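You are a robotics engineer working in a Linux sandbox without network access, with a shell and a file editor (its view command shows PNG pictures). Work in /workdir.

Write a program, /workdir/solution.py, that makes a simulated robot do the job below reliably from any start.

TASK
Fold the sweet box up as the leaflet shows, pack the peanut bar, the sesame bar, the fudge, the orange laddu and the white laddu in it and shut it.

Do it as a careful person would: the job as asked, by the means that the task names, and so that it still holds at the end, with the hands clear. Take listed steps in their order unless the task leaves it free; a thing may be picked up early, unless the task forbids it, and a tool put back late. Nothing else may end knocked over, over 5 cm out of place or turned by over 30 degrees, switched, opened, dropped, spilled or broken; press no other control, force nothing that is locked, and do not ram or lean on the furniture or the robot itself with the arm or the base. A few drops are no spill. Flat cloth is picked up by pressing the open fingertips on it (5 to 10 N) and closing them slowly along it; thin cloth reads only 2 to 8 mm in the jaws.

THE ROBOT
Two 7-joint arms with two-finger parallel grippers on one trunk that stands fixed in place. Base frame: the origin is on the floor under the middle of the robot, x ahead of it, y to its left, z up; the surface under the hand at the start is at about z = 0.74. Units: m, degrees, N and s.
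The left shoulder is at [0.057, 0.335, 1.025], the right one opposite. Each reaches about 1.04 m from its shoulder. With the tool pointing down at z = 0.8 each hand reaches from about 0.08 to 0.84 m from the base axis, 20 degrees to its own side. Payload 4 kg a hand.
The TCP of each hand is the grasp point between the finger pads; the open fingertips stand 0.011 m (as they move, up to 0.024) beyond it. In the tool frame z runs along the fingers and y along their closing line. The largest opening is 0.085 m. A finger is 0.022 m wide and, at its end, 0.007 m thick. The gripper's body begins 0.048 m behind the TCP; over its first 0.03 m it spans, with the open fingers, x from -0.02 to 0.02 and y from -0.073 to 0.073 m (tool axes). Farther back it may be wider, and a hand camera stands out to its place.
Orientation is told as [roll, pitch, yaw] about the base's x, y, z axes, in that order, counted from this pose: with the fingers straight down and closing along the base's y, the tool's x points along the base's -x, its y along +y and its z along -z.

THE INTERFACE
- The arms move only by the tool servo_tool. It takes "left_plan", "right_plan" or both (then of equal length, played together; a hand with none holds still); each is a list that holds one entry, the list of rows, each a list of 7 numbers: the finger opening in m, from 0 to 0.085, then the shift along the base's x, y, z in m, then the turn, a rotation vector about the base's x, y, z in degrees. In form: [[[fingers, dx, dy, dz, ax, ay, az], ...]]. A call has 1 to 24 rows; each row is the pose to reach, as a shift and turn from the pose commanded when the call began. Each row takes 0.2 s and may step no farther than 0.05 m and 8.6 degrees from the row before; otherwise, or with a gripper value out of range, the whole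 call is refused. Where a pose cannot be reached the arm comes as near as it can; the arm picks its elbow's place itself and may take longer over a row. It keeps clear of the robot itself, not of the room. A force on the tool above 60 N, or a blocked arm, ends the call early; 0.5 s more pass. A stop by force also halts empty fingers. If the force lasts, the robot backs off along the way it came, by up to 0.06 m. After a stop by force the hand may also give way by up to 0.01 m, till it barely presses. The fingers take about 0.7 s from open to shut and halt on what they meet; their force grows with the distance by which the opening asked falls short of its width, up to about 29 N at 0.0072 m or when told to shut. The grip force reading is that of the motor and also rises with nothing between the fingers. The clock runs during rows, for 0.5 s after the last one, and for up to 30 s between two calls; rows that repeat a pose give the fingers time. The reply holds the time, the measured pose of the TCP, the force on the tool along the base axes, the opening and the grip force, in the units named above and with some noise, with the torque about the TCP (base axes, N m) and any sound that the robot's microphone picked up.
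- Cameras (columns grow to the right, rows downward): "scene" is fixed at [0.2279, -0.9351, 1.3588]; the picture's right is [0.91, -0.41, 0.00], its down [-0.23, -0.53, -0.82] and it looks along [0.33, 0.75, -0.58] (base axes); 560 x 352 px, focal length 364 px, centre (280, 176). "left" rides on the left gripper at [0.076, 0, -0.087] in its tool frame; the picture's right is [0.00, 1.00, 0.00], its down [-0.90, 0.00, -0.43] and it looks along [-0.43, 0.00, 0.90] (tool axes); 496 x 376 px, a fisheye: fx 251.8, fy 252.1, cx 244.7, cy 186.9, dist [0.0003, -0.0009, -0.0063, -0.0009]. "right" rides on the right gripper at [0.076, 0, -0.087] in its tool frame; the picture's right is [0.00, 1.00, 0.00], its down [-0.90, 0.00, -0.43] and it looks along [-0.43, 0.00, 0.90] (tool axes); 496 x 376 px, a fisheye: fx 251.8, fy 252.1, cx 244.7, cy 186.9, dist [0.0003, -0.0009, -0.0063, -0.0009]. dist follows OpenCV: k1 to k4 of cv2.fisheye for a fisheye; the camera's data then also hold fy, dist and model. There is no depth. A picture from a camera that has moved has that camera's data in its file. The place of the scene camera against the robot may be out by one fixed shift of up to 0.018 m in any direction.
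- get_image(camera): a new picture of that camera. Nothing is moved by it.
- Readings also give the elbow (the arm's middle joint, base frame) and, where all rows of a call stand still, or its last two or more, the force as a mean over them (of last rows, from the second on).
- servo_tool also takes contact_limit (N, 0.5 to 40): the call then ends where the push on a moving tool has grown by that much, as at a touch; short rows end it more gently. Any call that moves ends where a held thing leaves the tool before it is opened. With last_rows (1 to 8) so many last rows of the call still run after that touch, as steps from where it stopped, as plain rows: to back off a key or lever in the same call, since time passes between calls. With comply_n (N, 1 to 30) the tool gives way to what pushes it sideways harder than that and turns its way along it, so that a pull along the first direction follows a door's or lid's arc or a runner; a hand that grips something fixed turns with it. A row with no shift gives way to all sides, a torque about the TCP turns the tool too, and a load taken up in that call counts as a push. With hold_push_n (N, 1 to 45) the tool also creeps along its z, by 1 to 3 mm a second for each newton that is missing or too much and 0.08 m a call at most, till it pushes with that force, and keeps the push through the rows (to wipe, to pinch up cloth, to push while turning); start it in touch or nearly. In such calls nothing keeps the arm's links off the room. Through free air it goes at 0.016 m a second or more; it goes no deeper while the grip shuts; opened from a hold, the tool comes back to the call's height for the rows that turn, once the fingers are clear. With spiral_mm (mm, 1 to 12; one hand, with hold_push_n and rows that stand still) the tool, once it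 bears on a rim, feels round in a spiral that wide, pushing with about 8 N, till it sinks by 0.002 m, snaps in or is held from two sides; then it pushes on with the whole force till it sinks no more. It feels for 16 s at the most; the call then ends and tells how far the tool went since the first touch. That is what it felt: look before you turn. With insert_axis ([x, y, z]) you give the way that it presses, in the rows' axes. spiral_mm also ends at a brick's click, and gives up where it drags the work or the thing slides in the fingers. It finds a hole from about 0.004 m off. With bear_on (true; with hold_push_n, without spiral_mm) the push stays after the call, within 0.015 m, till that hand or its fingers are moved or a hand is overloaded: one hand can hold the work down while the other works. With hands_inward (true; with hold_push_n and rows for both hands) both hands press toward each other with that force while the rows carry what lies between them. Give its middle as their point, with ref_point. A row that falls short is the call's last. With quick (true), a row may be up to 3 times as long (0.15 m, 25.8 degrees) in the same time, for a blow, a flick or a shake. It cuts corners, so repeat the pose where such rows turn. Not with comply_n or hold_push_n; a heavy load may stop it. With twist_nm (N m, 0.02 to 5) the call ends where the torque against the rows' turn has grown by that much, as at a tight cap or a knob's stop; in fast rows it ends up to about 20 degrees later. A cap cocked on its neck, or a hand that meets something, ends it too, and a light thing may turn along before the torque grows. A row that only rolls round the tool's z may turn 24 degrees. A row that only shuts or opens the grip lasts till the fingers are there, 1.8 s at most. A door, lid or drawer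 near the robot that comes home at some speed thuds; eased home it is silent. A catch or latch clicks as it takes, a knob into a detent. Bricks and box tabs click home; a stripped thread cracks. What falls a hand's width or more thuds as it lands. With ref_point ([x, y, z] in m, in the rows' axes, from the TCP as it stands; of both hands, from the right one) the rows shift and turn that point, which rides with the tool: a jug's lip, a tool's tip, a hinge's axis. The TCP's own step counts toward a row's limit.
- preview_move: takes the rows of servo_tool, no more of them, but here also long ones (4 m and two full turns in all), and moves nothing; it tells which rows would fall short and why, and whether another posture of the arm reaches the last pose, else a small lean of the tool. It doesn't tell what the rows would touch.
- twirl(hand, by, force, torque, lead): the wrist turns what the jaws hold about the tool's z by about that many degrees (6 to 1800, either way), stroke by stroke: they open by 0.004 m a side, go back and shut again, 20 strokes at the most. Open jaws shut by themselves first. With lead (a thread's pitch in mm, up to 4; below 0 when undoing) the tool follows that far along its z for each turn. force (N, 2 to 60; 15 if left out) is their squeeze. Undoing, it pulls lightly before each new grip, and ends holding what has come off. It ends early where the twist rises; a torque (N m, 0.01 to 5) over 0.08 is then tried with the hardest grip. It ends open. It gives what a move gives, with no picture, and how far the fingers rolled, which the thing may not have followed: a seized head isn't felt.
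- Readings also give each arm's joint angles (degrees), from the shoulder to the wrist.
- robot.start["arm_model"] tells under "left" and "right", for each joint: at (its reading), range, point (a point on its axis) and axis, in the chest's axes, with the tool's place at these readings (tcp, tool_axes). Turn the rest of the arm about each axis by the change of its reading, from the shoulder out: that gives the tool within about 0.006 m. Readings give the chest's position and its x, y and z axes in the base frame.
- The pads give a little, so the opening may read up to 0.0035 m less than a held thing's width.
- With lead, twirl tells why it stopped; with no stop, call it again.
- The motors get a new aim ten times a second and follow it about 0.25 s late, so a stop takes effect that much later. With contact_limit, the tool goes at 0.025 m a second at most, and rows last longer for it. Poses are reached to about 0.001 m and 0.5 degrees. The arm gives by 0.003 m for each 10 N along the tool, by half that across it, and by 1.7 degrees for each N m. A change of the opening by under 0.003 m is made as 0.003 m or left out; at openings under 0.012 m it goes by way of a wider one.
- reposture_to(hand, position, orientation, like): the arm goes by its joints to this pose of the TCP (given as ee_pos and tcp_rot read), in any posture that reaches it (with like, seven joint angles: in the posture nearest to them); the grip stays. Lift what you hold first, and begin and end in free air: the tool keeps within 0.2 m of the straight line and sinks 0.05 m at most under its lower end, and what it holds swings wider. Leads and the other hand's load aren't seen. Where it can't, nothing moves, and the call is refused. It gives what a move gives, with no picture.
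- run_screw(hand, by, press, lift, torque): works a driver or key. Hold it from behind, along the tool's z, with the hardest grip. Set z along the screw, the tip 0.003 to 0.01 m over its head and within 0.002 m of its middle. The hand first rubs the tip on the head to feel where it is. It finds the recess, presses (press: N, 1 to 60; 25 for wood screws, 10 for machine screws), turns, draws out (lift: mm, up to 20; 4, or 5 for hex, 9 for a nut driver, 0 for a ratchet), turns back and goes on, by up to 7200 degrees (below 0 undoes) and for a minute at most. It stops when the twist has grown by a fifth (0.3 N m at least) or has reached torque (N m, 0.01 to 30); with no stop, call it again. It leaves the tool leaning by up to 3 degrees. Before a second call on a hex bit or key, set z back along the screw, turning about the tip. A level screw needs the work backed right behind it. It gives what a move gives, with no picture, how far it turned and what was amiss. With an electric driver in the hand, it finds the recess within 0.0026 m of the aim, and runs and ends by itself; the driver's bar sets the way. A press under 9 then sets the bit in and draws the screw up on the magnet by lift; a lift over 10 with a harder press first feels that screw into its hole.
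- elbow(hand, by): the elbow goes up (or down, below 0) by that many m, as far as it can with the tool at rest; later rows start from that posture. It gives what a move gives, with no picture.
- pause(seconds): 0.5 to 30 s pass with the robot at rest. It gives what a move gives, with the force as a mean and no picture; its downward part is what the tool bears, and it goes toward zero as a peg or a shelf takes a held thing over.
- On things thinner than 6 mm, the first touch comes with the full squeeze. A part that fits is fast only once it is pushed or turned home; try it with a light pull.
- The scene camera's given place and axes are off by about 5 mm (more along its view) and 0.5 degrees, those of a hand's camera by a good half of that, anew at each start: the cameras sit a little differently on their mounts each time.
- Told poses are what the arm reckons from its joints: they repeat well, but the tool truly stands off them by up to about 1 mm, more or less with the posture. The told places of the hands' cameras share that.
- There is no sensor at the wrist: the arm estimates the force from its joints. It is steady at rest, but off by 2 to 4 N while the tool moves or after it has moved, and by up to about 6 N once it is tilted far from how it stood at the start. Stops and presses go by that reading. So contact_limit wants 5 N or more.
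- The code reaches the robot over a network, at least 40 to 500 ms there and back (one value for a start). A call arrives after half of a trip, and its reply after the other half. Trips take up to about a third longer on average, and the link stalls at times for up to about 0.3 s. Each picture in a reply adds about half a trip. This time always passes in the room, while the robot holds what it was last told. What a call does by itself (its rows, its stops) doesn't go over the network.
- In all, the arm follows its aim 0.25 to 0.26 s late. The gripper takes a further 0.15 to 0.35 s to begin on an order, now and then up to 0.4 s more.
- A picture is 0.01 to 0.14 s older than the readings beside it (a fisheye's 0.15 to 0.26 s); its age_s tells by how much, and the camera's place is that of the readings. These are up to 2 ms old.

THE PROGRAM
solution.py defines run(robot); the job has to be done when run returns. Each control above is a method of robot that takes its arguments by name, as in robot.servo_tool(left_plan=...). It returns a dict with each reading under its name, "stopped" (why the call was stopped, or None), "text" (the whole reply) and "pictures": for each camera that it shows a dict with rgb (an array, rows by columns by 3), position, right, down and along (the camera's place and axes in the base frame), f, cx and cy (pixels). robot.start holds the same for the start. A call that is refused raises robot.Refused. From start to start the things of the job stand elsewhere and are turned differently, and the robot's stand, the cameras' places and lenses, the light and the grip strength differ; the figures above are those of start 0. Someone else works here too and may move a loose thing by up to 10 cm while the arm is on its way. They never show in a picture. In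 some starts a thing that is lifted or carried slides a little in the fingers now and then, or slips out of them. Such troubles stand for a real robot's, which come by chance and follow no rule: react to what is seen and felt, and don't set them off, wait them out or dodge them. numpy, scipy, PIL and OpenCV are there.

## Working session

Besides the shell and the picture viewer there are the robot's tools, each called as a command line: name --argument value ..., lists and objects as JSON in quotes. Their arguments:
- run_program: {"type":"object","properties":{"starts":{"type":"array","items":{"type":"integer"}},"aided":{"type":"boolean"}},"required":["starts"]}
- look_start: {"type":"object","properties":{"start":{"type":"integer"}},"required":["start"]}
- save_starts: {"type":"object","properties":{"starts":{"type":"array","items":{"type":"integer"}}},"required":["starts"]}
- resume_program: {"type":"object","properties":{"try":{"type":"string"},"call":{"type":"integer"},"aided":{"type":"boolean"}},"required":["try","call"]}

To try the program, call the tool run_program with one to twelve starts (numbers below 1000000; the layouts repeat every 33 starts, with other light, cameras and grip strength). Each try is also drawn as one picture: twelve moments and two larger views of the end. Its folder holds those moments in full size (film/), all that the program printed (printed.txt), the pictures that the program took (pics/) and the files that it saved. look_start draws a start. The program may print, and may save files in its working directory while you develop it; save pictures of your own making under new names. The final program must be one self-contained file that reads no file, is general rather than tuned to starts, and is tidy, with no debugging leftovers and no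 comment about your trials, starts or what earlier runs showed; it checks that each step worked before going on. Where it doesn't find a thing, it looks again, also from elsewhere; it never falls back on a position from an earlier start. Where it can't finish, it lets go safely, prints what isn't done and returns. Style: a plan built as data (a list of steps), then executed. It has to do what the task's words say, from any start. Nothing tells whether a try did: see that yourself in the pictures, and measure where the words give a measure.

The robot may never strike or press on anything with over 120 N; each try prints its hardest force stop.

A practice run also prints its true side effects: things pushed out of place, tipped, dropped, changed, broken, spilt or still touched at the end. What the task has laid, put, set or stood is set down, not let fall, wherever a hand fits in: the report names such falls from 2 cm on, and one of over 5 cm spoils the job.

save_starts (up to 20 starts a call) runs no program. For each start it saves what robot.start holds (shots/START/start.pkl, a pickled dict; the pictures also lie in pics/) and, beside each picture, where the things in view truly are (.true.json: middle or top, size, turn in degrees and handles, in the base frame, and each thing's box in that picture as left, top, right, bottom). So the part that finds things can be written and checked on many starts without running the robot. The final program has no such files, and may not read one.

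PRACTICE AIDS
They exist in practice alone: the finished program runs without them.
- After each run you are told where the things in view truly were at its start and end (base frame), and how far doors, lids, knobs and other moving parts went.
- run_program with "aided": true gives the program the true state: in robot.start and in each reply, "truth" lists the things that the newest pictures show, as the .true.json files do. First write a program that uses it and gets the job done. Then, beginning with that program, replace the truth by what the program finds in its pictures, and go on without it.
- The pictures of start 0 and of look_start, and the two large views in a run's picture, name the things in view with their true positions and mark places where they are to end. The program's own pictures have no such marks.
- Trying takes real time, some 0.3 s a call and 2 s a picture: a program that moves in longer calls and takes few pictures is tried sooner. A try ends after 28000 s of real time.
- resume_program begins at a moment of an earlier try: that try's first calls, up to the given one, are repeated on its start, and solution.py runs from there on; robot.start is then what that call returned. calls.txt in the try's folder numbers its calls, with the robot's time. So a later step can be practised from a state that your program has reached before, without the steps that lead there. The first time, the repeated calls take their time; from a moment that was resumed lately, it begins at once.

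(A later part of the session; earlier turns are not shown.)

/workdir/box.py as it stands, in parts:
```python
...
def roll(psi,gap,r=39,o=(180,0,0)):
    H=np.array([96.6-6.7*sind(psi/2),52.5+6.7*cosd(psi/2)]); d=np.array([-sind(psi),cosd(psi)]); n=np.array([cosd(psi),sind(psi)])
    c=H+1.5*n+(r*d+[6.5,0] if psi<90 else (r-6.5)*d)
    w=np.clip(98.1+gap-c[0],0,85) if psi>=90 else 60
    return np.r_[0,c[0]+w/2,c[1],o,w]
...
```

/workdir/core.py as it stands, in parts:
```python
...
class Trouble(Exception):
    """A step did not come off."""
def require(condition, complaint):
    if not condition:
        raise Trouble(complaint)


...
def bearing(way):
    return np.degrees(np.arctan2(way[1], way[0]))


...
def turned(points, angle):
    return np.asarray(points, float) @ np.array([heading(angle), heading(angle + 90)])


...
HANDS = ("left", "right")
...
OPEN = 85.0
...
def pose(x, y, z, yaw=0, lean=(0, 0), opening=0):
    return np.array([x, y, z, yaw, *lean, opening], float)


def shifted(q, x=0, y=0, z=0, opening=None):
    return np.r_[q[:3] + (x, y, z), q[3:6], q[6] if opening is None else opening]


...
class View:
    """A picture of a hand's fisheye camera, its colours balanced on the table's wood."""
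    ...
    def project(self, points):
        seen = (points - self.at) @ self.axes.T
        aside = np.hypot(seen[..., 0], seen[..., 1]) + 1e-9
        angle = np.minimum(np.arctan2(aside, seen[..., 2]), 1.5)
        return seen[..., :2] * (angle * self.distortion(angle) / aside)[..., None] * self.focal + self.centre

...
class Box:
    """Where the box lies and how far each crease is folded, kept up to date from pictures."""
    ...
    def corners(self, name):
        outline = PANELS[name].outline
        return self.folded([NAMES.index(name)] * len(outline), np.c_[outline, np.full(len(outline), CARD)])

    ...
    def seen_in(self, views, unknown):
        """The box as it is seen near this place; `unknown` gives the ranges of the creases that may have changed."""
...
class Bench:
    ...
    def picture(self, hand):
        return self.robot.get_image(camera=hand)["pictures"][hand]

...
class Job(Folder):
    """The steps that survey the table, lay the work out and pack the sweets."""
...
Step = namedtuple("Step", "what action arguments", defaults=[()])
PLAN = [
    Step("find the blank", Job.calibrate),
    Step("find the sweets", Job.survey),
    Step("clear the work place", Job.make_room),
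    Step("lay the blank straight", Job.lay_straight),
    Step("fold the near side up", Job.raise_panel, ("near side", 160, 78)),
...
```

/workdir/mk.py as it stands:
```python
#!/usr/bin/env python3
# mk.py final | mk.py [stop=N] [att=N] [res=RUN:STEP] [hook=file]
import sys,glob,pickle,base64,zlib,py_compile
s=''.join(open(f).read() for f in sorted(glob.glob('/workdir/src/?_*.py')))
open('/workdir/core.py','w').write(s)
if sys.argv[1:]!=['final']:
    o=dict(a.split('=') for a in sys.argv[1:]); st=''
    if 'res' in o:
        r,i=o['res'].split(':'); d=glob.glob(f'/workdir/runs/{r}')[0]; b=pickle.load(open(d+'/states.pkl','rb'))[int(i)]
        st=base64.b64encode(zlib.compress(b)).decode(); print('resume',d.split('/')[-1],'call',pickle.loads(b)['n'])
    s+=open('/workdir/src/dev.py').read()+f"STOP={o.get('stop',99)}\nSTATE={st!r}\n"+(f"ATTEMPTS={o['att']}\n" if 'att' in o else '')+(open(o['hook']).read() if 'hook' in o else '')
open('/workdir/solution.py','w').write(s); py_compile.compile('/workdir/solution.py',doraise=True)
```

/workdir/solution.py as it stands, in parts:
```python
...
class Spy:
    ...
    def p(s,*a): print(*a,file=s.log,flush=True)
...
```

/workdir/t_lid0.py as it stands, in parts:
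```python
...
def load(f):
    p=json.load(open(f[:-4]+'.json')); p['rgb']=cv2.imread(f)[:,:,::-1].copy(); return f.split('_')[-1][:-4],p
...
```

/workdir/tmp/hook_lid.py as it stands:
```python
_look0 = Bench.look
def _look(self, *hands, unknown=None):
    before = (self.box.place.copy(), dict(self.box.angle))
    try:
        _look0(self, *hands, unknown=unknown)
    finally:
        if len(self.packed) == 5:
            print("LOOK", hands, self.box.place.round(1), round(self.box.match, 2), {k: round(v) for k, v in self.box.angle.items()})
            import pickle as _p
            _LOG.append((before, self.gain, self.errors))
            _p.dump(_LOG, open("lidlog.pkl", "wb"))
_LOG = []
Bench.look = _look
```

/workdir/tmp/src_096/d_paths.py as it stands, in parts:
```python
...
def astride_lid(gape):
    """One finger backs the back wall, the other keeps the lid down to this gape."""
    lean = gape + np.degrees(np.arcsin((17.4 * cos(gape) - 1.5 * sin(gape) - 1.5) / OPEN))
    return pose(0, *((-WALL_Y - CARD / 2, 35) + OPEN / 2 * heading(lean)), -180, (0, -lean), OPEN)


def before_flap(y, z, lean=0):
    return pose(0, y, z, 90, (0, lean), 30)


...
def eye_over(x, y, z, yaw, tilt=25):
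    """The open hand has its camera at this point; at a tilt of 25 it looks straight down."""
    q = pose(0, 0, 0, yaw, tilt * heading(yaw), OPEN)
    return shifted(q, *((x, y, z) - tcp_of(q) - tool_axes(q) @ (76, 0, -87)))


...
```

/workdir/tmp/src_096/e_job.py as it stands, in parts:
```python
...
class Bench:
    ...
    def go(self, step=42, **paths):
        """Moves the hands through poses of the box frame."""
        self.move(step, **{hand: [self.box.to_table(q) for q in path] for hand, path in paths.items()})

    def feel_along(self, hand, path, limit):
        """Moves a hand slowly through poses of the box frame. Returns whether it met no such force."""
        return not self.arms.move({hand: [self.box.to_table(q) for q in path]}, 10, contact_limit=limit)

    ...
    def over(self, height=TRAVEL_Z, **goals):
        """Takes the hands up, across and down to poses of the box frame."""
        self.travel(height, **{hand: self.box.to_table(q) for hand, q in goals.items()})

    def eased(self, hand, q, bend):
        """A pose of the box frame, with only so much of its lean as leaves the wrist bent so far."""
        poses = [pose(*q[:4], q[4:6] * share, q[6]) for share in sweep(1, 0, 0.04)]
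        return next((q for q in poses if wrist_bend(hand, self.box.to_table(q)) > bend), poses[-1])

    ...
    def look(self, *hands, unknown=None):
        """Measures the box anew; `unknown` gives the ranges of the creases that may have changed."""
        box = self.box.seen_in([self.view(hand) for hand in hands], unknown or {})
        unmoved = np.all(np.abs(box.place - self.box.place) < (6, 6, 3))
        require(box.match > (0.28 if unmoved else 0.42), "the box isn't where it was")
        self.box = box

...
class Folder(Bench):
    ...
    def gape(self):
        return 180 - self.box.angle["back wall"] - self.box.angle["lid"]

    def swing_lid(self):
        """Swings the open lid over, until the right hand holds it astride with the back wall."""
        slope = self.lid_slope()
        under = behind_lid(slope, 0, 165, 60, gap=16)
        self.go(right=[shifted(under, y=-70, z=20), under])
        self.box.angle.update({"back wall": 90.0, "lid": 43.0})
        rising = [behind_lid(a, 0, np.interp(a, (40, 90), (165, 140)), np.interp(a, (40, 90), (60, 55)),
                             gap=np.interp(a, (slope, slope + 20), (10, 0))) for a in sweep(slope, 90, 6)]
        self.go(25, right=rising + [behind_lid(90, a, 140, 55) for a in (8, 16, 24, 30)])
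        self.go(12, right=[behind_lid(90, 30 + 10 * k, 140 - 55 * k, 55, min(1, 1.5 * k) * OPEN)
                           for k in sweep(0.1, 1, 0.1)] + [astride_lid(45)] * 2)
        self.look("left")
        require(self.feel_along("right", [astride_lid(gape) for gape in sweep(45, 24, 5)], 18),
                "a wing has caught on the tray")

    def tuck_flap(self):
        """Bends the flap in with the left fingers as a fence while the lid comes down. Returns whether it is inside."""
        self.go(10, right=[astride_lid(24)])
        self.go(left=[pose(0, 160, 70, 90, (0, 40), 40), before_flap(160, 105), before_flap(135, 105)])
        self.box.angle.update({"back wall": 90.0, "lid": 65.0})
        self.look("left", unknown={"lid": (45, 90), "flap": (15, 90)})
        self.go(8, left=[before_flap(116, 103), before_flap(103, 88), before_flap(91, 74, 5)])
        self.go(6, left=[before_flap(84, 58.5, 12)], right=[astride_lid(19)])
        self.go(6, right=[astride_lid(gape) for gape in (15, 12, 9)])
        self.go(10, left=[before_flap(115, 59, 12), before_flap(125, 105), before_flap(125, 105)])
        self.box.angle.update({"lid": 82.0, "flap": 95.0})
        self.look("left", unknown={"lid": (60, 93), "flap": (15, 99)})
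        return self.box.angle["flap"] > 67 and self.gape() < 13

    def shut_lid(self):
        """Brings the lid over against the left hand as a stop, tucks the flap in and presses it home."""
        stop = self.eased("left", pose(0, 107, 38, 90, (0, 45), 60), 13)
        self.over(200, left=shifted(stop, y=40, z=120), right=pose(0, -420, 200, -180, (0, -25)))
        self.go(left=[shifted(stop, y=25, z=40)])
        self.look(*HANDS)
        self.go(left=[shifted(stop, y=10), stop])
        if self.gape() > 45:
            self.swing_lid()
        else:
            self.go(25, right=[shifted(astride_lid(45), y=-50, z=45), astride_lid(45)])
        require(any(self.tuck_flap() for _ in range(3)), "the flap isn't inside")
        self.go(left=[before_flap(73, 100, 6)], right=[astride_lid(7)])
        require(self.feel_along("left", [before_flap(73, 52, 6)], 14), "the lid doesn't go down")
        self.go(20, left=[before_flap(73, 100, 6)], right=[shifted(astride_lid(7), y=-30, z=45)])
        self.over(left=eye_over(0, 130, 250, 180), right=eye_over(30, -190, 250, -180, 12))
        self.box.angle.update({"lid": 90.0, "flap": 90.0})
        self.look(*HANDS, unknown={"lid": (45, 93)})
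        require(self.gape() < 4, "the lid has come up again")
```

```bash
cd /workdir && cp tmp/solution_096.py solution.py; for s in 135 143 130; do echo == $s; grep -E "LOOK|XX" runs/097_start$s/log.txt | sed -e "s/'//g" -e 's/near /n/g; s/far /f/g; s/front /f/g; s/back /b/g' | cut -c1-330; done
```

```text
== 135
XX 367 LOOK (left, right) [ 517.7 -162.6   -0.4] 0.88 {fwall: 89, wall top: 84, inner wall: 95, bwall: 28, lid: 0, flap: 44, nside: 90, nfear: 89, nbear: 86, nwing: 89, fside: 90, ffear: 89, fbear: 89, fwing: 91}
XX 372 LOOK (left,) [ 516.9 -161.8   -0.5] 0.55 {fwall: 88, wall top: 84, inner wall: 95, bwall: 90, lid: 43, flap: 44, nside: 89, nfear: 89, nbear: 86, nwing: 89, fside: 90, ffear: 89, fbear: 89, fwing: 91}
XX 376 LOOK (left,) [ 516.4 -162.2   -0.5] 0.66 {fwall: 88, wall top: 84, inner wall: 95, bwall: 91, lid: 67, flap: 43, nside: 89, nfear: 89, nbear: 86, nwing: 89, fside: 90, ffear: 89, fbear: 89, fwing: 91}
XX 382 LOOK (left,) [ 516.7 -163.    -0.5] 0.66 {fwall: 88, wall top: 84, inner wall: 95, bwall: 91, lid: 81, flap: 96, nside: 89, nfear: 89, nbear: 86, nwing: 89, fside: 90, ffear: 89, fbear: 89, fwing: 91}
XX 388 LOOK (left, right) [ 516.2 -161.8   -0.5] 0.93 {fwall: 90, wall top: 84, inner wall: 95, bwall: 89, lid: 92, flap: 90, nside: 90, nfear: 89, nbear: 86, nwing: 89, fside: 90, ffear: 89, fbear: 89, fwing: 91}
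== 143
XX 73 fold the fside up: the finger doesnt get under the fside
XX 388 LOOK (left, right) [ 525.2 -155.9   -1. ] 0.88 {fwall: 89, wall top: 84, inner wall: 95, bwall: 29, lid: 0, flap: 44, nside: 89, nfear: 89, nbear: 87, nwing: 89, fside: 91, ffear: 89, fbear: 89, fwing: 91}
XX 393 LOOK (left,) [ 524.4 -154.6   -0.8] 0.6 {fwall: 88, wall top: 84, inner wall: 95, bwall: 90, lid: 43, flap: 44, nside: 89, nfear: 89, nbear: 87, nwing: 89, fside: 91, ffear: 89, fbear: 89, fwing: 91}
XX 397 LOOK (left,) [ 523.  -154.7   -0.8] 0.64 {fwall: 88, wall top: 84, inner wall: 95, bwall: 91, lid: 67, flap: 43, nside: 89, nfear: 89, nbear: 87, nwing: 89, fside: 91, ffear: 89, fbear: 89, fwing: 91}
XX 403 LOOK (left,) [ 522.9 -155.    -0.9] 0.69 {fwall: 88, wall top: 84, inner wall: 95, bwall: 91, lid: 81, flap: 96, nside: 89, nfear: 89, nbear: 87, nwing: 89, fside: 91, ffear: 89, fbear: 89, fwing: 91}
XX 409 LOOK (left, right) [ 523.  -155.    -0.9] 0.92 {fwall: 90, wall top: 84, inner wall: 95, bwall: 89, lid: 91, flap: 90, nside: 89, nfear: 89, nbear: 87, nwing: 89, fside: 91, ffear: 89, fbear: 89, fwing: 91}
== 130
XX 360 LOOK (left, right) [ 563.3 -103.5    0. ] 0.97 {fwall: 89, wall top: 85, inner wall: 95, bwall: 29, lid: 0, flap: 44, nside: 88, nfear: 89, nbear: 88, nwing: 93, fside: 90, ffear: 89, fbear: 88, fwing: 90}
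XX 365 LOOK (left,) [ 563.  -102.4    0.1] 0.8 {fwall: 89, wall top: 85, inner wall: 95, bwall: 92, lid: 43, flap: 44, nside: 89, nfear: 89, nbear: 88, nwing: 93, fside: 90, ffear: 89, fbear: 88, fwing: 90}
XX 369 LOOK (left,) [ 562.3 -101.5    0.1] 0.64 {fwall: 89, wall top: 85, inner wall: 95, bwall: 90, lid: 66, flap: 43, nside: 89, nfear: 89, nbear: 88, nwing: 93, fside: 90, ffear: 89, fbear: 88, fwing: 90}
XX 375 LOOK (left,) [ 562.5 -102.6    0. ] 0.7 {fwall: 88, wall top: 85, inner wall: 95, bwall: 90, lid: 81, flap: 99, nside: 89, nfear: 89, nbear: 88, nwing: 93, fside: 90, ffear: 89, fbear: 88, fwing: 90}
XX 381 LOOK (left, right) [ 562.4 -102.    -0.1] 0.81 {fwall: 89, wall top: 85, inner wall: 95, bwall: 89, lid: 92, flap: 90, nside: 89, nfear: 89, nbear: 88, nwing: 93, fside: 90, ffear: 89, fbear: 88, fwing: 90}
```

```bash
cd /workdir && nproc && cat > t_lid4.py <<'E'
import pickle,numpy as np,sys
from multiprocessing import Pool
from core import *
from t_lid0 import load
D=pickle.load(open('tmp/lid.pkl','rb'))
A0=pickle.load(open('runs/097_start135/lidlog.pkl','rb'))[-1][0][1]
g=lambda b:180-b.angle['lid']-b.angle['back wall']
def one(d):
    gain,err,F=D[d]; R=np.random.default_rng(1)
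    V=[View(h,p,gain[h],err[h]) for h,p in map(load,F[5:7])]
    l,r=(1000*np.array(v.picture['position'][:2]) for v in V); yaw=bearing(l-r)-bearing((-30,320)); pl=np.r_[l-turned((0,130),yaw),yaw]
    pl=Box(pl,A0).seen_in(V,{}).place
    o=[];o2=[]
    for k in range(10):
        b=Box(pl+R.normal(size=3)*(1,1.5,.3),{n:a+R.normal()*1.2*(n not in('lid','flap')) for n,a in A0.items()})
        c=b.seen_in(V,{'lid':(45,93)}); o.append(f"{g(c):.0f}"+(f"(m{c.match:.2f})" if g(c)>=4 else ''))
        c=b.seen_in(V,{}); o2.append((g(c),c.match))
    o2=np.array(o2)
    return d[-3:]+' '+' '.join(o)+f" | noscan g<={o2[:,0].max():.1f} m>={o2[:,1].min():.2f}"
for s in Pool(2).map(one,list(D)): print(s)
E
time python3 t_lid4.py
```

```text
2
122 1 0 1 2 -1 -1 2 1 -2 0 | noscan g<=1.7 m>=0.79
123 -1 2 -2 1 -0 1 2 -1 1 -1 | noscan g<=1.4 m>=0.86
124 -1 0 -1 -1 -1 -1 2 0 1 0 | noscan g<=0.5 m>=0.76
125 1 0 2 -1 1 2 0 -1 3 1 | noscan g<=2.0 m>=0.65
126 2 0 1 -1 2 -1 3 2 -3 1 | noscan g<=2.3 m>=0.76
127 -1 0 -1 -1 1 -1 1 -1 1 -1 | noscan g<=0.9 m>=0.77
128 -0 -0 -1 5(m0.95) 2 2 1 -1 -0 -0 | noscan g<=-0.0 m>=0.82
129 2 0 1 -1 -1 -1 -1 3 2 1 | noscan g<=2.6 m>=0.64
130 -1 0 3 -1 -0 0 0 -0 1 0 | noscan g<=0.9 m>=0.76
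131 -0 0 -0 -1 -1 -1 1 -0 1 -0 | noscan g<=0.5 m>=0.91
132 0 -1 -1 -1 -1 -1 8(m0.99) 0 1 0 | noscan g<=0.5 m>=0.80
134 0 -1 2 -1 -1 -1 1 -1 1 -0 | noscan g<=2.3 m>=0.78
135 -0 1 -0 -1 2 2 1 2 1 -0 | noscan g<=2.1 m>=0.74
136 -1 1 1 -1 -1 -1 7(m0.96) 1 1 -0 | noscan g<=1.3 m>=0.71
137 -0 -0 -1 -1 -1 -1 -2 -1 -2 0 | noscan g<=0.8 m>=0.75
138 -0 0 -0 2 2 2 -0 3 1 -0 | noscan g<=2.5 m>=0.65
139 -1 -0 -1 -1 -1 -1 4(m0.94) -1 0 -0 | noscan g<=0.2 m>=0.90
140 2 0 -1 4 3 4 3 -1 2 -1 | noscan g<=3.6 m>=0.73
141 -0 -0 -1 -1 0 -0 1 -1 0 0 | noscan g<=0.3 m>=0.88
142 -1 0 -1 -1 -1 -1 1 -0 1 -0 | noscan g<=2.3 m>=0.74
143 -1 -1 -0 1 2 -1 2 -1 -1 1 | noscan g<=0.5 m>=0.88
144 -0 -0 -1 -1 -1 -1 2 0 2 -0 | noscan g<=1.1 m>=0.79
145 -1 -1 -1 3 -1 2 -1 1 -1 -0 | noscan g<=2.2 m>=0.75
real	0m40.899s
user	1m15.460s
sys	0m0.256s
```

```bash
cd /workdir && grep -n "def eye_over" -A 12 src/*.py && grep -n "def looking_at" -A 10 src/*.py && cat > t_lid5.py <<'E'
import pickle,numpy as np,cv2
from core import *
from t_lid0 import load
D=pickle.load(open('tmp/lid.pkl','rb'))
A0=pickle.load(open('runs/097_start135/lidlog.pkl','rb'))[-1][0][1]
g=lambda b:180-b.angle['lid']-b.angle['back wall']
d='runs/084_start132'
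gain,err,F=D[d]; R=np.random.default_rng(1)
V=[View(h,p,gain[h],err[h]) for h,p in map(load,F[5:7])]
l,r=(1000*np.array(v.picture['position'][:2]) for v in V); yaw=bearing(l-r)-bearing((-30,320)); pl=np.r_[l-turned((0,130),yaw),yaw]
pl=Box(pl,A0).seen_in(V,{}).place
for k in range(7):
    b=Box(pl+R.normal(size=3)*(1,1.5,.3),{n:a+R.normal()*1.2*(n not in('lid','flap')) for n,a in A0.items()})
c=b.seen_in(V,{'lid':(45,93)}); print(g(c),c.place-pl,{k:round(v) for k,v in c.angle.items()})
ims=[]
for v in V:
    im=cv2.resize(v.picture['rgb'][:,:,::-1],None,fx=1.6,fy=1.6); im[cv2.resize(v.clear.astype(np.uint8),im.shape[1::-1])==0]//=2
    for n in ('lid','flap','near wing','far wing','front wall'):
        P=c.corners(n); P=np.concatenate([np.linspace(a,b,10) for a,b in zip(P,np.roll(P,-1,0))])
        cv2.polylines(im,[np.int32(v.project(P)*1.6)],True,(0,0,255) if n=='lid' else (255,0,0),1)
    ims.append(im)
cv2.imwrite('tmp/m.png',np.hstack(ims))
E
python3 t_lid5.py
```

```text
src/d_paths.py:153:def eye_over(x, y, z, yaw, tilt=25):
src/d_paths.py-154-    """The open hand has its camera at this point; at a tilt of 25 it looks straight down."""
src/d_paths.py-155-    q = pose(0, 0, 0, yaw, tilt * heading(yaw), OPEN)
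src/d_paths.py-156-    return shifted(q, *((x, y, z) - tcp_of(q) - tool_axes(q) @ (76, 0, -87)))
src/d_paths.py-157-
src/d_paths.py-158-
src/d_paths.py-159-def looking_at(hand, x, y, z):
src/d_paths.py-160-    """The open hand looks at a spot of the table from this height, as straight down as its shoulder allows."""
src/d_paths.py-161-    yaw = 180 * np.sign(SHOULDER[hand][1])
src/d_paths.py-162-    poses = [eye_over(x + z * sin(slant) / cos(slant), y, z, yaw, 25 - slant) for slant in sweep(0, 30, 2)]
src/d_paths.py-163-    return next((q for q in poses if shoulder_bend(hand, q) > 12), poses[-1])
src/d_paths.py-164-
src/d_paths.py-165-
src/d_paths.py:159:def looking_at(hand, x, y, z):
src/d_paths.py-160-    """The open hand looks at a spot of the table from this height, as straight down as its shoulder allows."""
src/d_paths.py-161-    yaw = 180 * np.sign(SHOULDER[hand][1])
src/d_paths.py-162-    poses = [eye_over(x + z * sin(slant) / cos(slant), y, z, yaw, 25 - slant) for slant in sweep(0, 30, 2)]
src/d_paths.py-163-    return next((q for q in poses if shoulder_bend(hand, q) > 12), poses[-1])
src/d_paths.py-164-
src/d_paths.py-165-
src/d_paths.py-166-def hand_points(q):
src/d_paths.py-167-    """Points on the fingers, their links and the camera."""
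src/d_paths.py-168-    half = q[6] / 2
src/d_paths.py-169-    profile = [(11, half + out, back) for out in (-7, -3.5, 0, 3.5, 7) for back in (0, 12, 24, 37)]
7.907805762078183 [-0.03720679  0.00517909 -0.01747093] {'front wall': 89, 'wall top': 83, 'inner wall': 93, 'back wall': 88, 'lid': 84, 'flap': 90, 'near side': 90, 'near front ear': 89, 'near back ear': 87, 'near wing': 89, 'far side': 90, 'far front ear': 88, 'far back ear': 89, 'far wing': 90}
```

View /workdir/tmp/m.png

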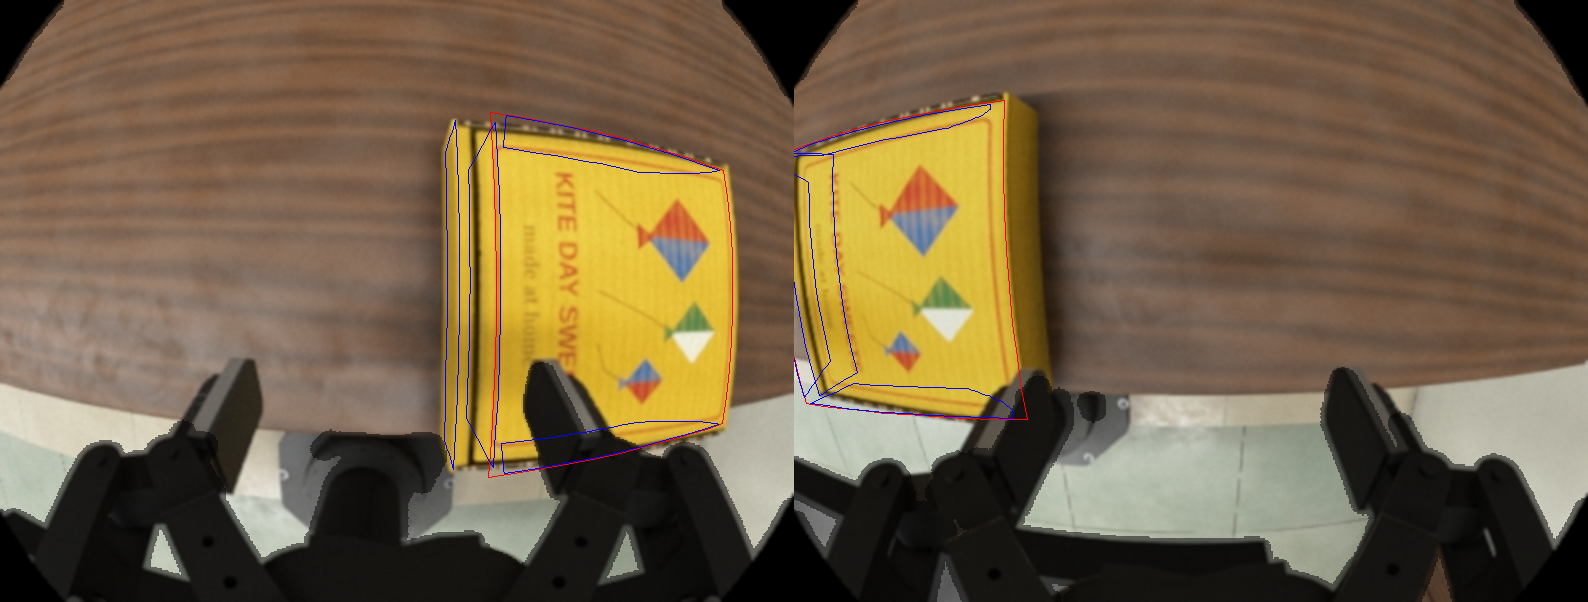

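```bash
cd /workdir && grep -n "def astride_lid" -A 8 src/d_paths.py && grep -n "def before_flap" -A 6 src/d_paths.py && python3 - <<'E'
from ed import *
s=open('src/e_job.py').read()
i=s.index('    def shut_lid(self):')
s=s[:i]+'''    def tuck_lid(self):
        """Brings the lid over against the left hand as a stop and tucks the flap in."""
        stop = self.eased("left", pose(0, 107, 38, 90, (0, 45), 60), 13)
        self.over(200, left=shifted(stop, y=40, z=120), right=pose(0, -420, 200, -180, (0, -25)))
        self.go(left=[shifted(stop, y=25, z=40)])
        self.look(*HANDS)
        self.go(left=[shifted(stop, y=10), stop])
        if self.gape() > 45:
            self.swing_lid()
        else:
            self.go(25, right=[shifted(astride_lid(45), y=-50, z=45), astride_lid(45)])
        require(any(self.tuck_flap() for _ in range(3)), "the flap isn't inside")

    def shut_lid(self):
        """Tucks the lid in, presses it home and looks along it from behind, where a raised front edge shows."""
        clear = shifted(astride_lid(7), y=-30, z=45)
        if self.is_tucked():
            self.over(200, left=before_flap(125, 105), right=clear)
        else:
            self.tuck_lid()
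        self.go(left=[before_flap(73, 100, 6)], right=[astride_lid(7)])
        require(self.feel_along("left", [before_flap(73, 52, 6)], 14), "the lid doesn't go down")
        self.go(20, left=[before_flap(73, 100, 6)], right=[clear])
        self.over(left=eye_over(0, 130, 250, 180), right=pose(0, -190, 120, -180, (0, -30), OPEN))
        self.box.angle.update({"lid": 90.0, "flap": 90.0})
        self.look(*HANDS, unknown={"lid": (45, 93)})
        require(self.gape() < 4, "the lid has come up again")


'''
s=s.replace('''        return self.box.angle["flap"] > 67 and self.gape() < 13
''','''        return self.is_tucked()
''')
s=s.replace('''    def swing_lid(self):''','''    def is_tucked(self):
        return self.box.angle["flap"] > 67 and self.gape() < 13

    def swing_lid(self):''')
open('src/e_job.py','w').write(s)
E
cat tmp/hook_lid.py > tmp/hook_lid2.py; cat >> tmp/hook_lid2.py <<'E'
_once = []
def _shut(job):
    Job.shut_lid(job)
    if not _once:
        _once.append(1)
        raise Trouble("staged alarm")
PLAN[-1] = Step("shut the lid", _shut)
E
./mk.py res=097_start135:26 hook=tmp/hook_lid2.py
```

```text
136:def astride_lid(gape):
137-    """One finger backs the back wall, the other keeps the lid down to this gape."""
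138-    lean = gape + np.degrees(np.arcsin((17.4 * cos(gape) - 1.5 * sin(gape) - 1.5) / OPEN))
139-    return pose(0, *((-WALL_Y - CARD / 2, 35) + OPEN / 2 * heading(lean)), -180, (0, -lean), OPEN)
140-
141-
142-def before_flap(y, z, lean=0):
143-    return pose(0, y, z, 90, (0, lean), 30)
144-
142:def before_flap(y, z, lean=0):
143-    return pose(0, y, z, 90, (0, lean), 30)
144-
145-
146-def around(sweet, place, floor, yaw, tilt, spare):
147-    """The pads are centred on both sides of a sweet, so that it doesn't swing between them."""
148-    ahead = FINGER_HALF_WIDTH * sin(tilt)
resume 097_start135 call 363
```

resume_program --try "097_start135" --call 363

```text
start 135: the program ran to its end; ended at 630 s after 37 calls; force stops 0; side effects: none; picture: runs/098_start135/film.png
truly, at the start (base frame, m): sweet box middle [0.57, -0.239, 0.741], turned 172.0 degrees; peanut bar middle [0.498, 0.151, 0.75], turned -3.0 degrees; sweet box inside top [0.57, -0.241, 0.743], turned 172.0 degrees; sesame bar middle [0.698, 0.043, 0.75], turned 9.0 degrees; fudge middle [0.813, -0.026, 0.751], turned 92.0 degrees; orange laddu middle [0.601, 0.072, 0.756], turned 17.0 degrees; white laddu middle [0.5, 0.028, 0.756], turned 155.0 degrees; sweet box right side middle [0.454, -0.223, 0.741], turned to 0.0 degrees (shut 90.0, open 0.0); sweet box right front ear middle [0.472, -0.101, 0.741], turned to -0.0 degrees (shut 90.0, open 0.0); sweet box front wall middle [0.588, -0.118, 0.741], turned to -0.0 degrees (shut 90.0, open 0.0); sweet box right back ear middle [0.437, -0.343, 0.741], turned to 0.0 degrees (shut 90.0, open 0.0); sweet box back wall middle [0.552, -0.36, 0.741], turned to -0.0 degrees (shut 90.0, open 0.0); sweet box wall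 top middle [0.592, -0.09, 0.741], turned to -0.0 degrees (shut 90.0, open 0.0); sweet box inner wall middle [0.596, -0.062, 0.741], turned to 0.0 degrees (shut 90.0, open 0.0); sweet box left side middle [0.686, -0.256, 0.741], turned to 0.0 degrees (shut 90.0, open 0.0); sweet box left front ear middle [0.703, -0.135, 0.741], turned to -0.0 degrees (shut 90.0, open 0.0)
truly, at the end (base frame, m): sweet box inside top [0.517, -0.161, 0.743], turned 180.0 degrees; sweet box wall top middle [0.517, -0.066, 0.792], turned to 92.8 degrees (shut 90.0, open 0.0); sweet box front wall middle [0.517, -0.062, 0.767], turned to 89.5 degrees (shut 90.0, open 0.0); sweet box inner wall middle [0.517, -0.069, 0.767], turned to 86.4 degrees (shut 90.0, open 0.0); sweet box lid flap middle [0.517, -0.074, 0.768], turned to 86.3 degrees (shut 90.0, open 0.0); sweet box back wall middle [0.516, -0.257, 0.767], turned to 87.6 degrees (shut 90.0, open 0.0); sweet box lid middle [0.517, -0.166, 0.791], turned to 93.5 degrees (shut 90.0, open 0.0); sweet box right lid wing middle [0.429, -0.163, 0.771], turned to 89.5 degrees (shut 90.0, open 0.0); sweet box right side middle [0.425, -0.158, 0.767], turned to 89.7 degrees (shut 90.0, open 0.0); sweet box left lid wing middle [0.604, -0.164, 0.771], turned to 89.0 degrees (shut 90.0, open 0.0); sweet box left side middle [0.608, -0.16, 0.767], turned to 89.7 degrees (shut 90.0, open 0.0)
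truly, parts that move: sweet box right side turns from 90 (shut) to 0 (open) degrees: 0 at the start, 0 to 161.6 on the way, 89.7 at the end; sweet box right front ear turns from 90 (shut) to 0 (open) degrees: -0 at the start, -78.9 to 132.9 on the way, 89.6 at the end; sweet box front wall turns from 90 (shut) to 0 (open) degrees: -0 at the start, -0 to 91.8 on the way, 89.5 at the end; sweet box right back ear turns from 90 (shut) to 0 (open) degrees: 0 at the start, -78.9 to 172 on the way, 89.4 at the end; sweet box back wall turns from 90 (shut) to 0 (open) degrees: -0 at the start, -0.9 to 90.5 on the way, 87.6 at the end; sweet box wall top turns from 90 (shut) to 0 (open) degrees: -0 at the start, -0 to 94.4 on the way, 92.8 at the end; sweet box inner wall turns from 90 (shut) to 0 (open) degrees: 0 at the start, 0 to 109.8 on the way, 86.4 at the end; sweet box left side turns from 90 (shut) to 0 (open) degrees: 0 at the start, 0 to 161 on the way, 89.7 at the end
```

```bash
cd /workdir && cp tmp/solution_096.py solution.py; sed -n '/ 383 /,$p' runs/098_start135/log.txt | sed -e "s/'//g" | cut -c1-170; python3 - <<'E'
import glob,cv2,numpy as np
F=sorted(glob.glob('/workdir/runs/098_start135/pics/*.png'))
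cv2.imwrite('/workdir/tmp/m.png',np.hstack([cv2.imread(f) for f in F[-2:]]))
E
```

```text
  383 shut_lid:7 t597 L0,73,100 R0,-57,47
  384 shut_lid:8 t600 L-1,73,51
  385 shut_lid:9 t601 L0,73,100 R0,-88,92
  386 shut_lid:10 t605 L-27,130,129 R0,-190,120
 V388 0.81 at [ 516.6 -161.9 -0.3] l=92 f=90
XX 388 LOOK (left, right) [ 516.6 -161.9   -0.3] 0.81 {front wall: 90, wall top: 84, inner wall: 95, back wall: 89, lid: 92, flap: 90, near side: 89, near front ear: 89, 
XX 388 shut the lid: staged alarm
  390 let_go:9 t608 L-61,129,202 R0,-231,189
  391 find_box:5 t611 L-68,130,299 R10,-170,309
 V393 0.90 at [ 517.7 -160.8 -0.3] f=84 fwi=84
 V393 0.69 at [ 517.2 -168.6 -0.5] f=60 fwi=93
 V393 0.90 at [ 517.6 -159.3 -0.3] bw=85 f=84 fwi=84
 V393 0.90 at [ 517.7 -160.9 -0.3]
 V393 0.69 at [ 517.2 -168.6 -0.5] bw=95 f=60 fwi=90
 V393 0.90 at [ 517.6 -159.2 -0.3] bw=85 f=84 fwi=84
  394 shut_lid:4 t621 L0,125,105 R-0,-87,92
  395 shut_lid:7 t622 L0,73,100 R0,-58,47
  396 shut_lid:8 t625 L-1,73,52
  397 shut_lid:9 t626 L0,73,100 R0,-88,93
  398 shut_lid:10 t630 L-27,130,129 R-0,-190,120
 V400 0.70 at [ 516.4 -158.8 0. ] f=90
XX 400 LOOK (left, right) [ 516.4 -158.8    0. ] 0.7 {front wall: 90, wall top: 84, inner wall: 95, back wall: 87, lid: 92, flap: 90, near side: 90, near front ear: 89, n
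== DONE t 630
```

View /workdir/tmp/m.png

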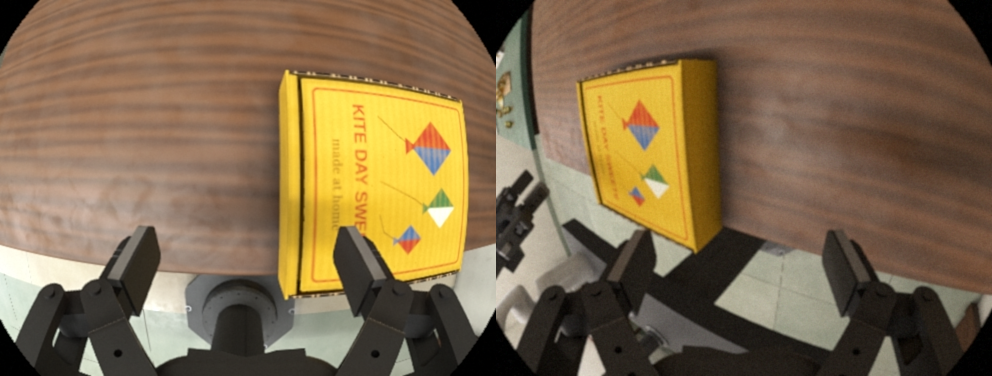

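```bash
cd /workdir && cat > t_lid6.py <<'E'
import pickle,numpy as np
from core import *
O=pickle.load(open('runs/098_start135/out.pkl','rb')); L=pickle.load(open('runs/098_start135/lidlog.pkl','rb'))
g=lambda b:180-b.angle['lid']-b.angle['back wall']
R=np.random.default_rng(1)
for ns,((pl,A0),gain,err) in (((387,388),L[-2]),((399,400),L[-1])):
    V=[View(p['hand'],p['pic'],gain[p['hand']],err[p['hand']]) for p in O['pics'] if p['n'] in ns]
    o=[]
    for k in range(100):
        b=Box(pl+R.normal(size=3)*(1,1.5,.3),{n:a+R.normal()*1.2*(n not in('lid','flap')) for n,a in A0.items()})
        c=b.seen_in(V,{'lid':(45,93)}); o.append((g(c),c.match))
    o=np.array(o); print(o.min(0).round(2),o.max(0).round(2))
E
python3 t_lid6.py; ./mk.py final; cp solution.py tmp/solution_099.py; cp -r src tmp/src_099; diff tmp/solution_096.py solution.py; awk 'length>120' solution.py | wc -l; grep -n -i -E "truth|pickle|open\(|debug|imwrite" solution.py
```

```text
[-1.88  0.6 ] [2.7  0.87]
[-0.92  0.62] [1.69 0.86]
1332a1333,1335
>     def is_tucked(self):
>         return self.box.angle["flap"] > 67 and self.gape() < 13
> 
1360c1363
<         return self.box.angle["flap"] > 67 and self.gape() < 13
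---
>         return self.is_tucked()
1362,1363c1365,1366
<     def shut_lid(self):
<         """Brings the lid over against the left hand as a stop, tucks the flap in and presses it home."""
---
>     def tuck_lid(self):
>         """Brings the lid over against the left hand as a stop and tucks the flap in."""
1373a1377,1384
> 
>     def shut_lid(self):
>         """Tucks the lid in, presses it home and looks along it from behind, where a raised front edge shows."""
>         clear = shifted(astride_lid(7), y=-30, z=45)
>         if self.is_tucked():
>             self.over(200, left=before_flap(125, 105), right=clear)
>         else:
>             self.tuck_lid()
1376,1377c1387,1388
<         self.go(20, left=[before_flap(73, 100, 6)], right=[shifted(astride_lid(7), y=-30, z=45)])
<         self.over(left=eye_over(0, 130, 250, 180), right=eye_over(30, -190, 250, -180, 12))
---
>         self.go(20, left=[before_flap(73, 100, 6)], right=[clear])
>         self.over(left=eye_over(0, 130, 250, 180), right=pose(0, -190, 120, -180, (0, -30), OPEN))
0
```

run_program --starts '[146,147,148,149,150,151,152,153,154,155,156,157]'

```text
start 146: the program ran to its end; ended at 600 s after 381 calls; force stops 0; side effects: none; picture: runs/099_start146/film.png
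truly, at the start (base frame, m): sweet box middle [0.555, -0.199, 0.741], turned 166.0 degrees; peanut bar middle [0.788, 0.193, 0.75], turned 167.0 degrees; sweet box inside top [0.555, -0.2, 0.743], turned 166.0 degrees; sesame bar middle [0.486, 0.15, 0.75], turned -178.0 degrees; fudge middle [0.663, 0.147, 0.751], turned 1.0 degrees; orange laddu middle [0.654, 0.063, 0.756], turned 148.0 degrees; white laddu middle [0.575, 0.159, 0.756], turned -80.0 degrees; sweet box right side middle [0.441, -0.171, 0.741], turned to -0.0 degrees (shut 90.0, open 0.0); sweet box front wall middle [0.584, -0.08, 0.741], turned to -0.0 degrees (shut 90.0, open 0.0); sweet box right front ear middle [0.47, -0.052, 0.741], turned to -0.0 degrees (shut 90.0, open 0.0); sweet box wall top middle [0.591, -0.052, 0.741], turned to -0.0 degrees (shut 90.0, open 0.0); sweet box inner wall middle [0.598, -0.024, 0.741], turned to -0.0 degrees (shut 90.0, open 0.0); sweet box left side middle [0.669, -0.227, 0.741], turned to 0.0 degrees (shut 90.0, open 0.0); sweet box back wall middle [0.526, -0.318, 0.741], turned to -0.0 degrees (shut 90.0, open 0.0); sweet box right back ear middle [0.412, -0.289, 0.741], turned to 0.0 degrees (shut 90.0, open 0.0); sweet box left front ear middle [0.698, -0.108, 0.741], turned to -0.0 degrees (shut 90.0, open 0.0)
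truly, at the end (base frame, m): sweet box inside top [0.523, -0.156, 0.743], turned 179.0 degrees; sweet box wall top middle [0.524, -0.061, 0.793], turned to 88.8 degrees (shut 90.0, open 0.0); sweet box front wall middle [0.524, -0.058, 0.767], turned to 89.4 degrees (shut 90.0, open 0.0); sweet box inner wall middle [0.524, -0.065, 0.768], turned to 90.4 degrees (shut 90.0, open 0.0); sweet box lid flap middle [0.524, -0.069, 0.769], turned to 86.5 degrees (shut 90.0, open 0.0); sweet box back wall middle [0.522, -0.252, 0.767], turned to 87.6 degrees (shut 90.0, open 0.0); sweet box lid middle [0.523, -0.162, 0.791], turned to 93.2 degrees (shut 90.0, open 0.0); sweet box right lid wing middle [0.436, -0.157, 0.771], turned to 88.7 degrees (shut 90.0, open 0.0); sweet box right side middle [0.432, -0.153, 0.767], turned to 89.4 degrees (shut 90.0, open 0.0); sweet box left lid wing middle [0.611, -0.159, 0.771], turned to 88.6 degrees (shut 90.0, open 0.0); sweet box left side middle [0.615, -0.155, 0.767], turned to 89.4 degrees (shut 90.0, open 0.0); leaflet middle [0.909, -0.18, 0.873], turned -98.0 degrees
truly, parts that move: sweet box right side turns from 90 (shut) to 0 (open) degrees: -0 at the start, -0 to 161.4 on the way, 89.4 at the end; sweet box front wall turns from 90 (shut) to 0 (open) degrees: -0 at the start, -0 to 91.5 on the way, 89.4 at the end; sweet box right front ear turns from 90 (shut) to 0 (open) degrees: -0 at the start, -77.9 to 133.1 on the way, 89.6 at the end; sweet box wall top turns from 90 (shut) to 0 (open) degrees: -0 at the start, -0 to 91.8 on the way, 88.8 at the end; sweet box inner wall turns from 90 (shut) to 0 (open) degrees: -0 at the start, -0 to 121.4 on the way, 90.4 at the end; sweet box left side turns from 90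 (shut) to 0 (open) degrees: 0 at the start, 0 to 160.9 on the way, 89.4 at the end; sweet box back wall turns from 90 (shut) to 0 (open) degrees: -0 at the start, -1.4 to 90.5 on the way, 87.6 at the end; sweet box right back ear turns from 90 (shut) to 0 (open) degrees: 0 at the start, -77.9 to 172 on the way, 89.5 at the end
The box is folded, packed and shut.

start 147: the program ran to its end; ended at 646 s after 376 calls; force stops 0; side effects: none; picture: runs/099_start147/film.png
truly, at the start (base frame, m): sweet box middle [0.565, -0.124, 0.741], turned 167.0 degrees; peanut bar middle [0.622, 0.189, 0.75], turned 13.0 degrees; sweet box inside top [0.565, -0.126, 0.743], turned 167.0 degrees; sesame bar middle [0.734, 0.282, 0.75], turned 45.0 degrees; fudge middle [0.511, 0.165, 0.751], turned -131.0 degrees; orange laddu middle [0.751, 0.032, 0.756], turned -104.0 degrees; white laddu middle [0.734, 0.182, 0.756], turned 123.0 degrees; sweet box back wall middle [0.537, -0.243, 0.741], turned to -0.0 degrees (shut 90.0, open 0.0); sweet box right side middle [0.451, -0.097, 0.741], turned to 0.0 degrees (shut 90.0, open 0.0); sweet box right back ear middle [0.423, -0.216, 0.741], turned to 0.0 degrees (shut 90.0, open 0.0); sweet box left side middle [0.679, -0.151, 0.741], turned to 0.0 degrees (shut 90.0, open 0.0); sweet box front wall middle [0.593, -0.005, 0.741], turned to -0.0 degrees (shut 90.0, open 0.0); sweet box left back ear middle [0.651, -0.27, 0.741], turned to 0.0 degrees (shut 90.0, open 0.0); sweet box right front ear middle [0.479, 0.022, 0.741], turned to -0.0 degrees (shut 90.0, open 0.0); sweet box wall top middle [0.6, 0.023, 0.741], turned to -0.0 degrees (shut 90.0, open 0.0); sweet box lid middle [0.51, -0.357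, 0.741], turned to 0.0 degrees (shut 90.0, open 0.0)
truly, at the end (base frame, m): sweet box inside top [0.517, -0.162, 0.743], turned 179.0 degrees; sweet box wall top middle [0.518, -0.067, 0.793], turned to 89.2 degrees (shut 90.0, open 0.0); sweet box front wall middle [0.518, -0.064, 0.767], turned to 89.4 degrees (shut 90.0, open 0.0); sweet box inner wall middle [0.518, -0.071, 0.767], turned to 90.0 degrees (shut 90.0, open 0.0); sweet box lid flap middle [0.518, -0.075, 0.768], turned to 86.3 degrees (shut 90.0, open 0.0); sweet box back wall middle [0.516, -0.258, 0.767], turned to 87.6 degrees (shut 90.0, open 0.0); sweet box lid middle [0.517, -0.168, 0.791], turned to 93.5 degrees (shut 90.0, open 0.0); sweet box right lid wing middle [0.43, -0.164, 0.771], turned to 90.3 degrees (shut 90.0, open 0.0); sweet box right side middle [0.425, -0.159, 0.767], turned to 89.4 degrees (shut 90.0, open 0.0); sweet box left lid wing middle [0.604, -0.165, 0.771], turned to 89.2 degrees (shut 90.0, open 0.0); sweet box left side middle [0.609, -0.161, 0.767], turned to 89.4 degrees (shut 90.0, open 0.0)
truly, parts that move: sweet box back wall turns from 90 (shut) to 0 (open) degrees: -0 at the start, -1.1 to 90.5 on the way, 87.6 at the end; sweet box right side turns from 90 (shut) to 0 (open) degrees: 0 at the start, 0 to 161.6 on the way, 89.4 at the end; sweet box right back ear turns from 90 (shut) to 0 (open) degrees: 0 at the start, -78.9 to 172 on the way, 89.5 at the end; sweet box left side turns from 90 (shut) to 0 (open) degrees: 0 at the start, 0 to 160.5 on the way, 89.4 at the end; sweet box front wall turns from 90 (shut) to 0 (open) degrees: -0 at the start, -0.1 to 92 on the way, 89.4 at the end; sweet box left back ear turns from 90 (shut) to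 0 (open) degrees: 0 at the start, -74.8 to 172 on the way, 89.5 at the end; sweet box right front ear turns from 90 (shut) to 0 (open) degrees: -0 at the start, -78.9 to 133.7 on the way, 89.6 at the end; sweet box wall top turns from 90 (shut) to 0 (open) degrees: -0 at the start, -0 to 91.8 on the way, 89.2 at the end
pack the peanut bar: the peanut bar has been moved
The box is folded, packed and shut.

start 148: the program ran to its end; ended at 757 s after 450 calls; force stops 0; side effects: none; picture: runs/099_start148/film.png
truly, at the start (base frame, m): sweet box middle [0.584, -0.238, 0.741], turned -144.0 degrees; peanut bar middle [0.792, -0.013, 0.75], turned -168.0 degrees; sweet box inside top [0.585, -0.24, 0.743], turned -144.0 degrees; sesame bar middle [0.66, 0.057, 0.75], turned -141.0 degrees; fudge middle [0.623, 0.208, 0.751], turned 151.0 degrees; orange laddu middle [0.506, 0.028, 0.756], turned 53.0 degrees; white laddu middle [0.497, 0.117, 0.756], turned -111.0 degrees; sweet box right side middle [0.489, -0.306, 0.741], turned to 0.0 degrees (shut 90.0, open 0.0); sweet box right front ear middle [0.417, -0.207, 0.741], turned to -0.0 degrees (shut 90.0, open 0.0); sweet box front wall middle [0.512, -0.139, 0.741], turned to -0.0 degrees (shut 90.0, open 0.0); sweet box wall top middle [0.496, -0.115, 0.741], turned to -0.0 degrees (shut 90.0, open 0.0); sweet box inner wall middle [0.479, -0.092, 0.741], turned to 0.0 degrees (shut 90.0, open 0.0); sweet box right back ear middle [0.56, -0.405, 0.741], turned to 0.0 degrees (shut 90.0, open 0.0); sweet box back wall middle [0.655, -0.337, 0.741], turned to -0.0 degrees (shut 90.0, open 0.0); sweet box left side middle [0.679, -0.17, 0.741], turned to 0.0 degrees (shut 90.0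, open 0.0); sweet box left front ear middle [0.607, -0.07, 0.741], turned to -0.0 degrees (shut 90.0, open 0.0)
truly, at the end (base frame, m): sweet box inside top [0.518, -0.168, 0.743], turned 180.0 degrees; sweet box wall top middle [0.518, -0.072, 0.793], turned to 87.8 degrees (shut 90.0, open 0.0); sweet box front wall middle [0.518, -0.069, 0.767], turned to 89.4 degrees (shut 90.0, open 0.0); sweet box inner wall middle [0.518, -0.076, 0.768], turned to 91.4 degrees (shut 90.0, open 0.0); sweet box lid flap middle [0.518, -0.081, 0.767], turned to 86.4 degrees (shut 90.0, open 0.0); sweet box back wall middle [0.517, -0.264, 0.767], turned to 87.8 degrees (shut 90.0, open 0.0); sweet box lid middle [0.518, -0.173, 0.791], turned to 93.4 degrees (shut 90.0, open 0.0); sweet box right side middle [0.426, -0.165, 0.767], turned to 89.4 degrees (shut 90.0, open 0.0); sweet box left lid wing middle [0.605, -0.17, 0.77], turned to 89.2 degrees (shut 90.0, open 0.0); sweet box left side middle [0.609, -0.167, 0.767], turned to 89.4 degrees (shut 90.0, open 0.0); leaflet middle [0.954, -0.323, 0.873], turned -74.0 degrees
truly, parts that move: sweet box right side turns from 90 (shut) to 0 (open) degrees: 0 at the start, 0 to 160.5 on the way, 89.4 at the end; sweet box right front ear turns from 90 (shut) to 0 (open) degrees: -0 at the start, -74.3 to 133.2 on the way, 89.6 at the end; sweet box front wall turns from 90 (shut) to 0 (open) degrees: -0 at the start, -0 to 91.9 on the way, 89.4 at the end; sweet box wall top turns from 90 (shut) to 0 (open) degrees: -0 at the start, -0 to 92.2 on the way, 87.8 at the end; sweet box inner wall turns from 90 (shut) to 0 (open) degrees: 0 at the start, 0 to 119.9 on the way, 91.4 at the end; sweet box right back ear turns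 from 90 (shut) to 0 (open) degrees: 0 at the start, -74.3 to 172 on the way, 89.7 at the end; sweet box back wall turns from 90 (shut) to 0 (open) degrees: -0 at the start, -1 to 90.5 on the way, 87.8 at the end; sweet box left side turns from 90 (shut) to 0 (open) degrees: 0 at the start, 0 to 161.1 on the way, 89.4 at the end
pack the peanut bar: the peanut bar has been moved
pack the peanut bar: the peanut bar hasn't arrived
The box is folded, packed and shut.

start 149: the program ran to its end; ended at 602 s after 395 calls; force stops 0; side effects: none; picture: runs/099_start149/film.png
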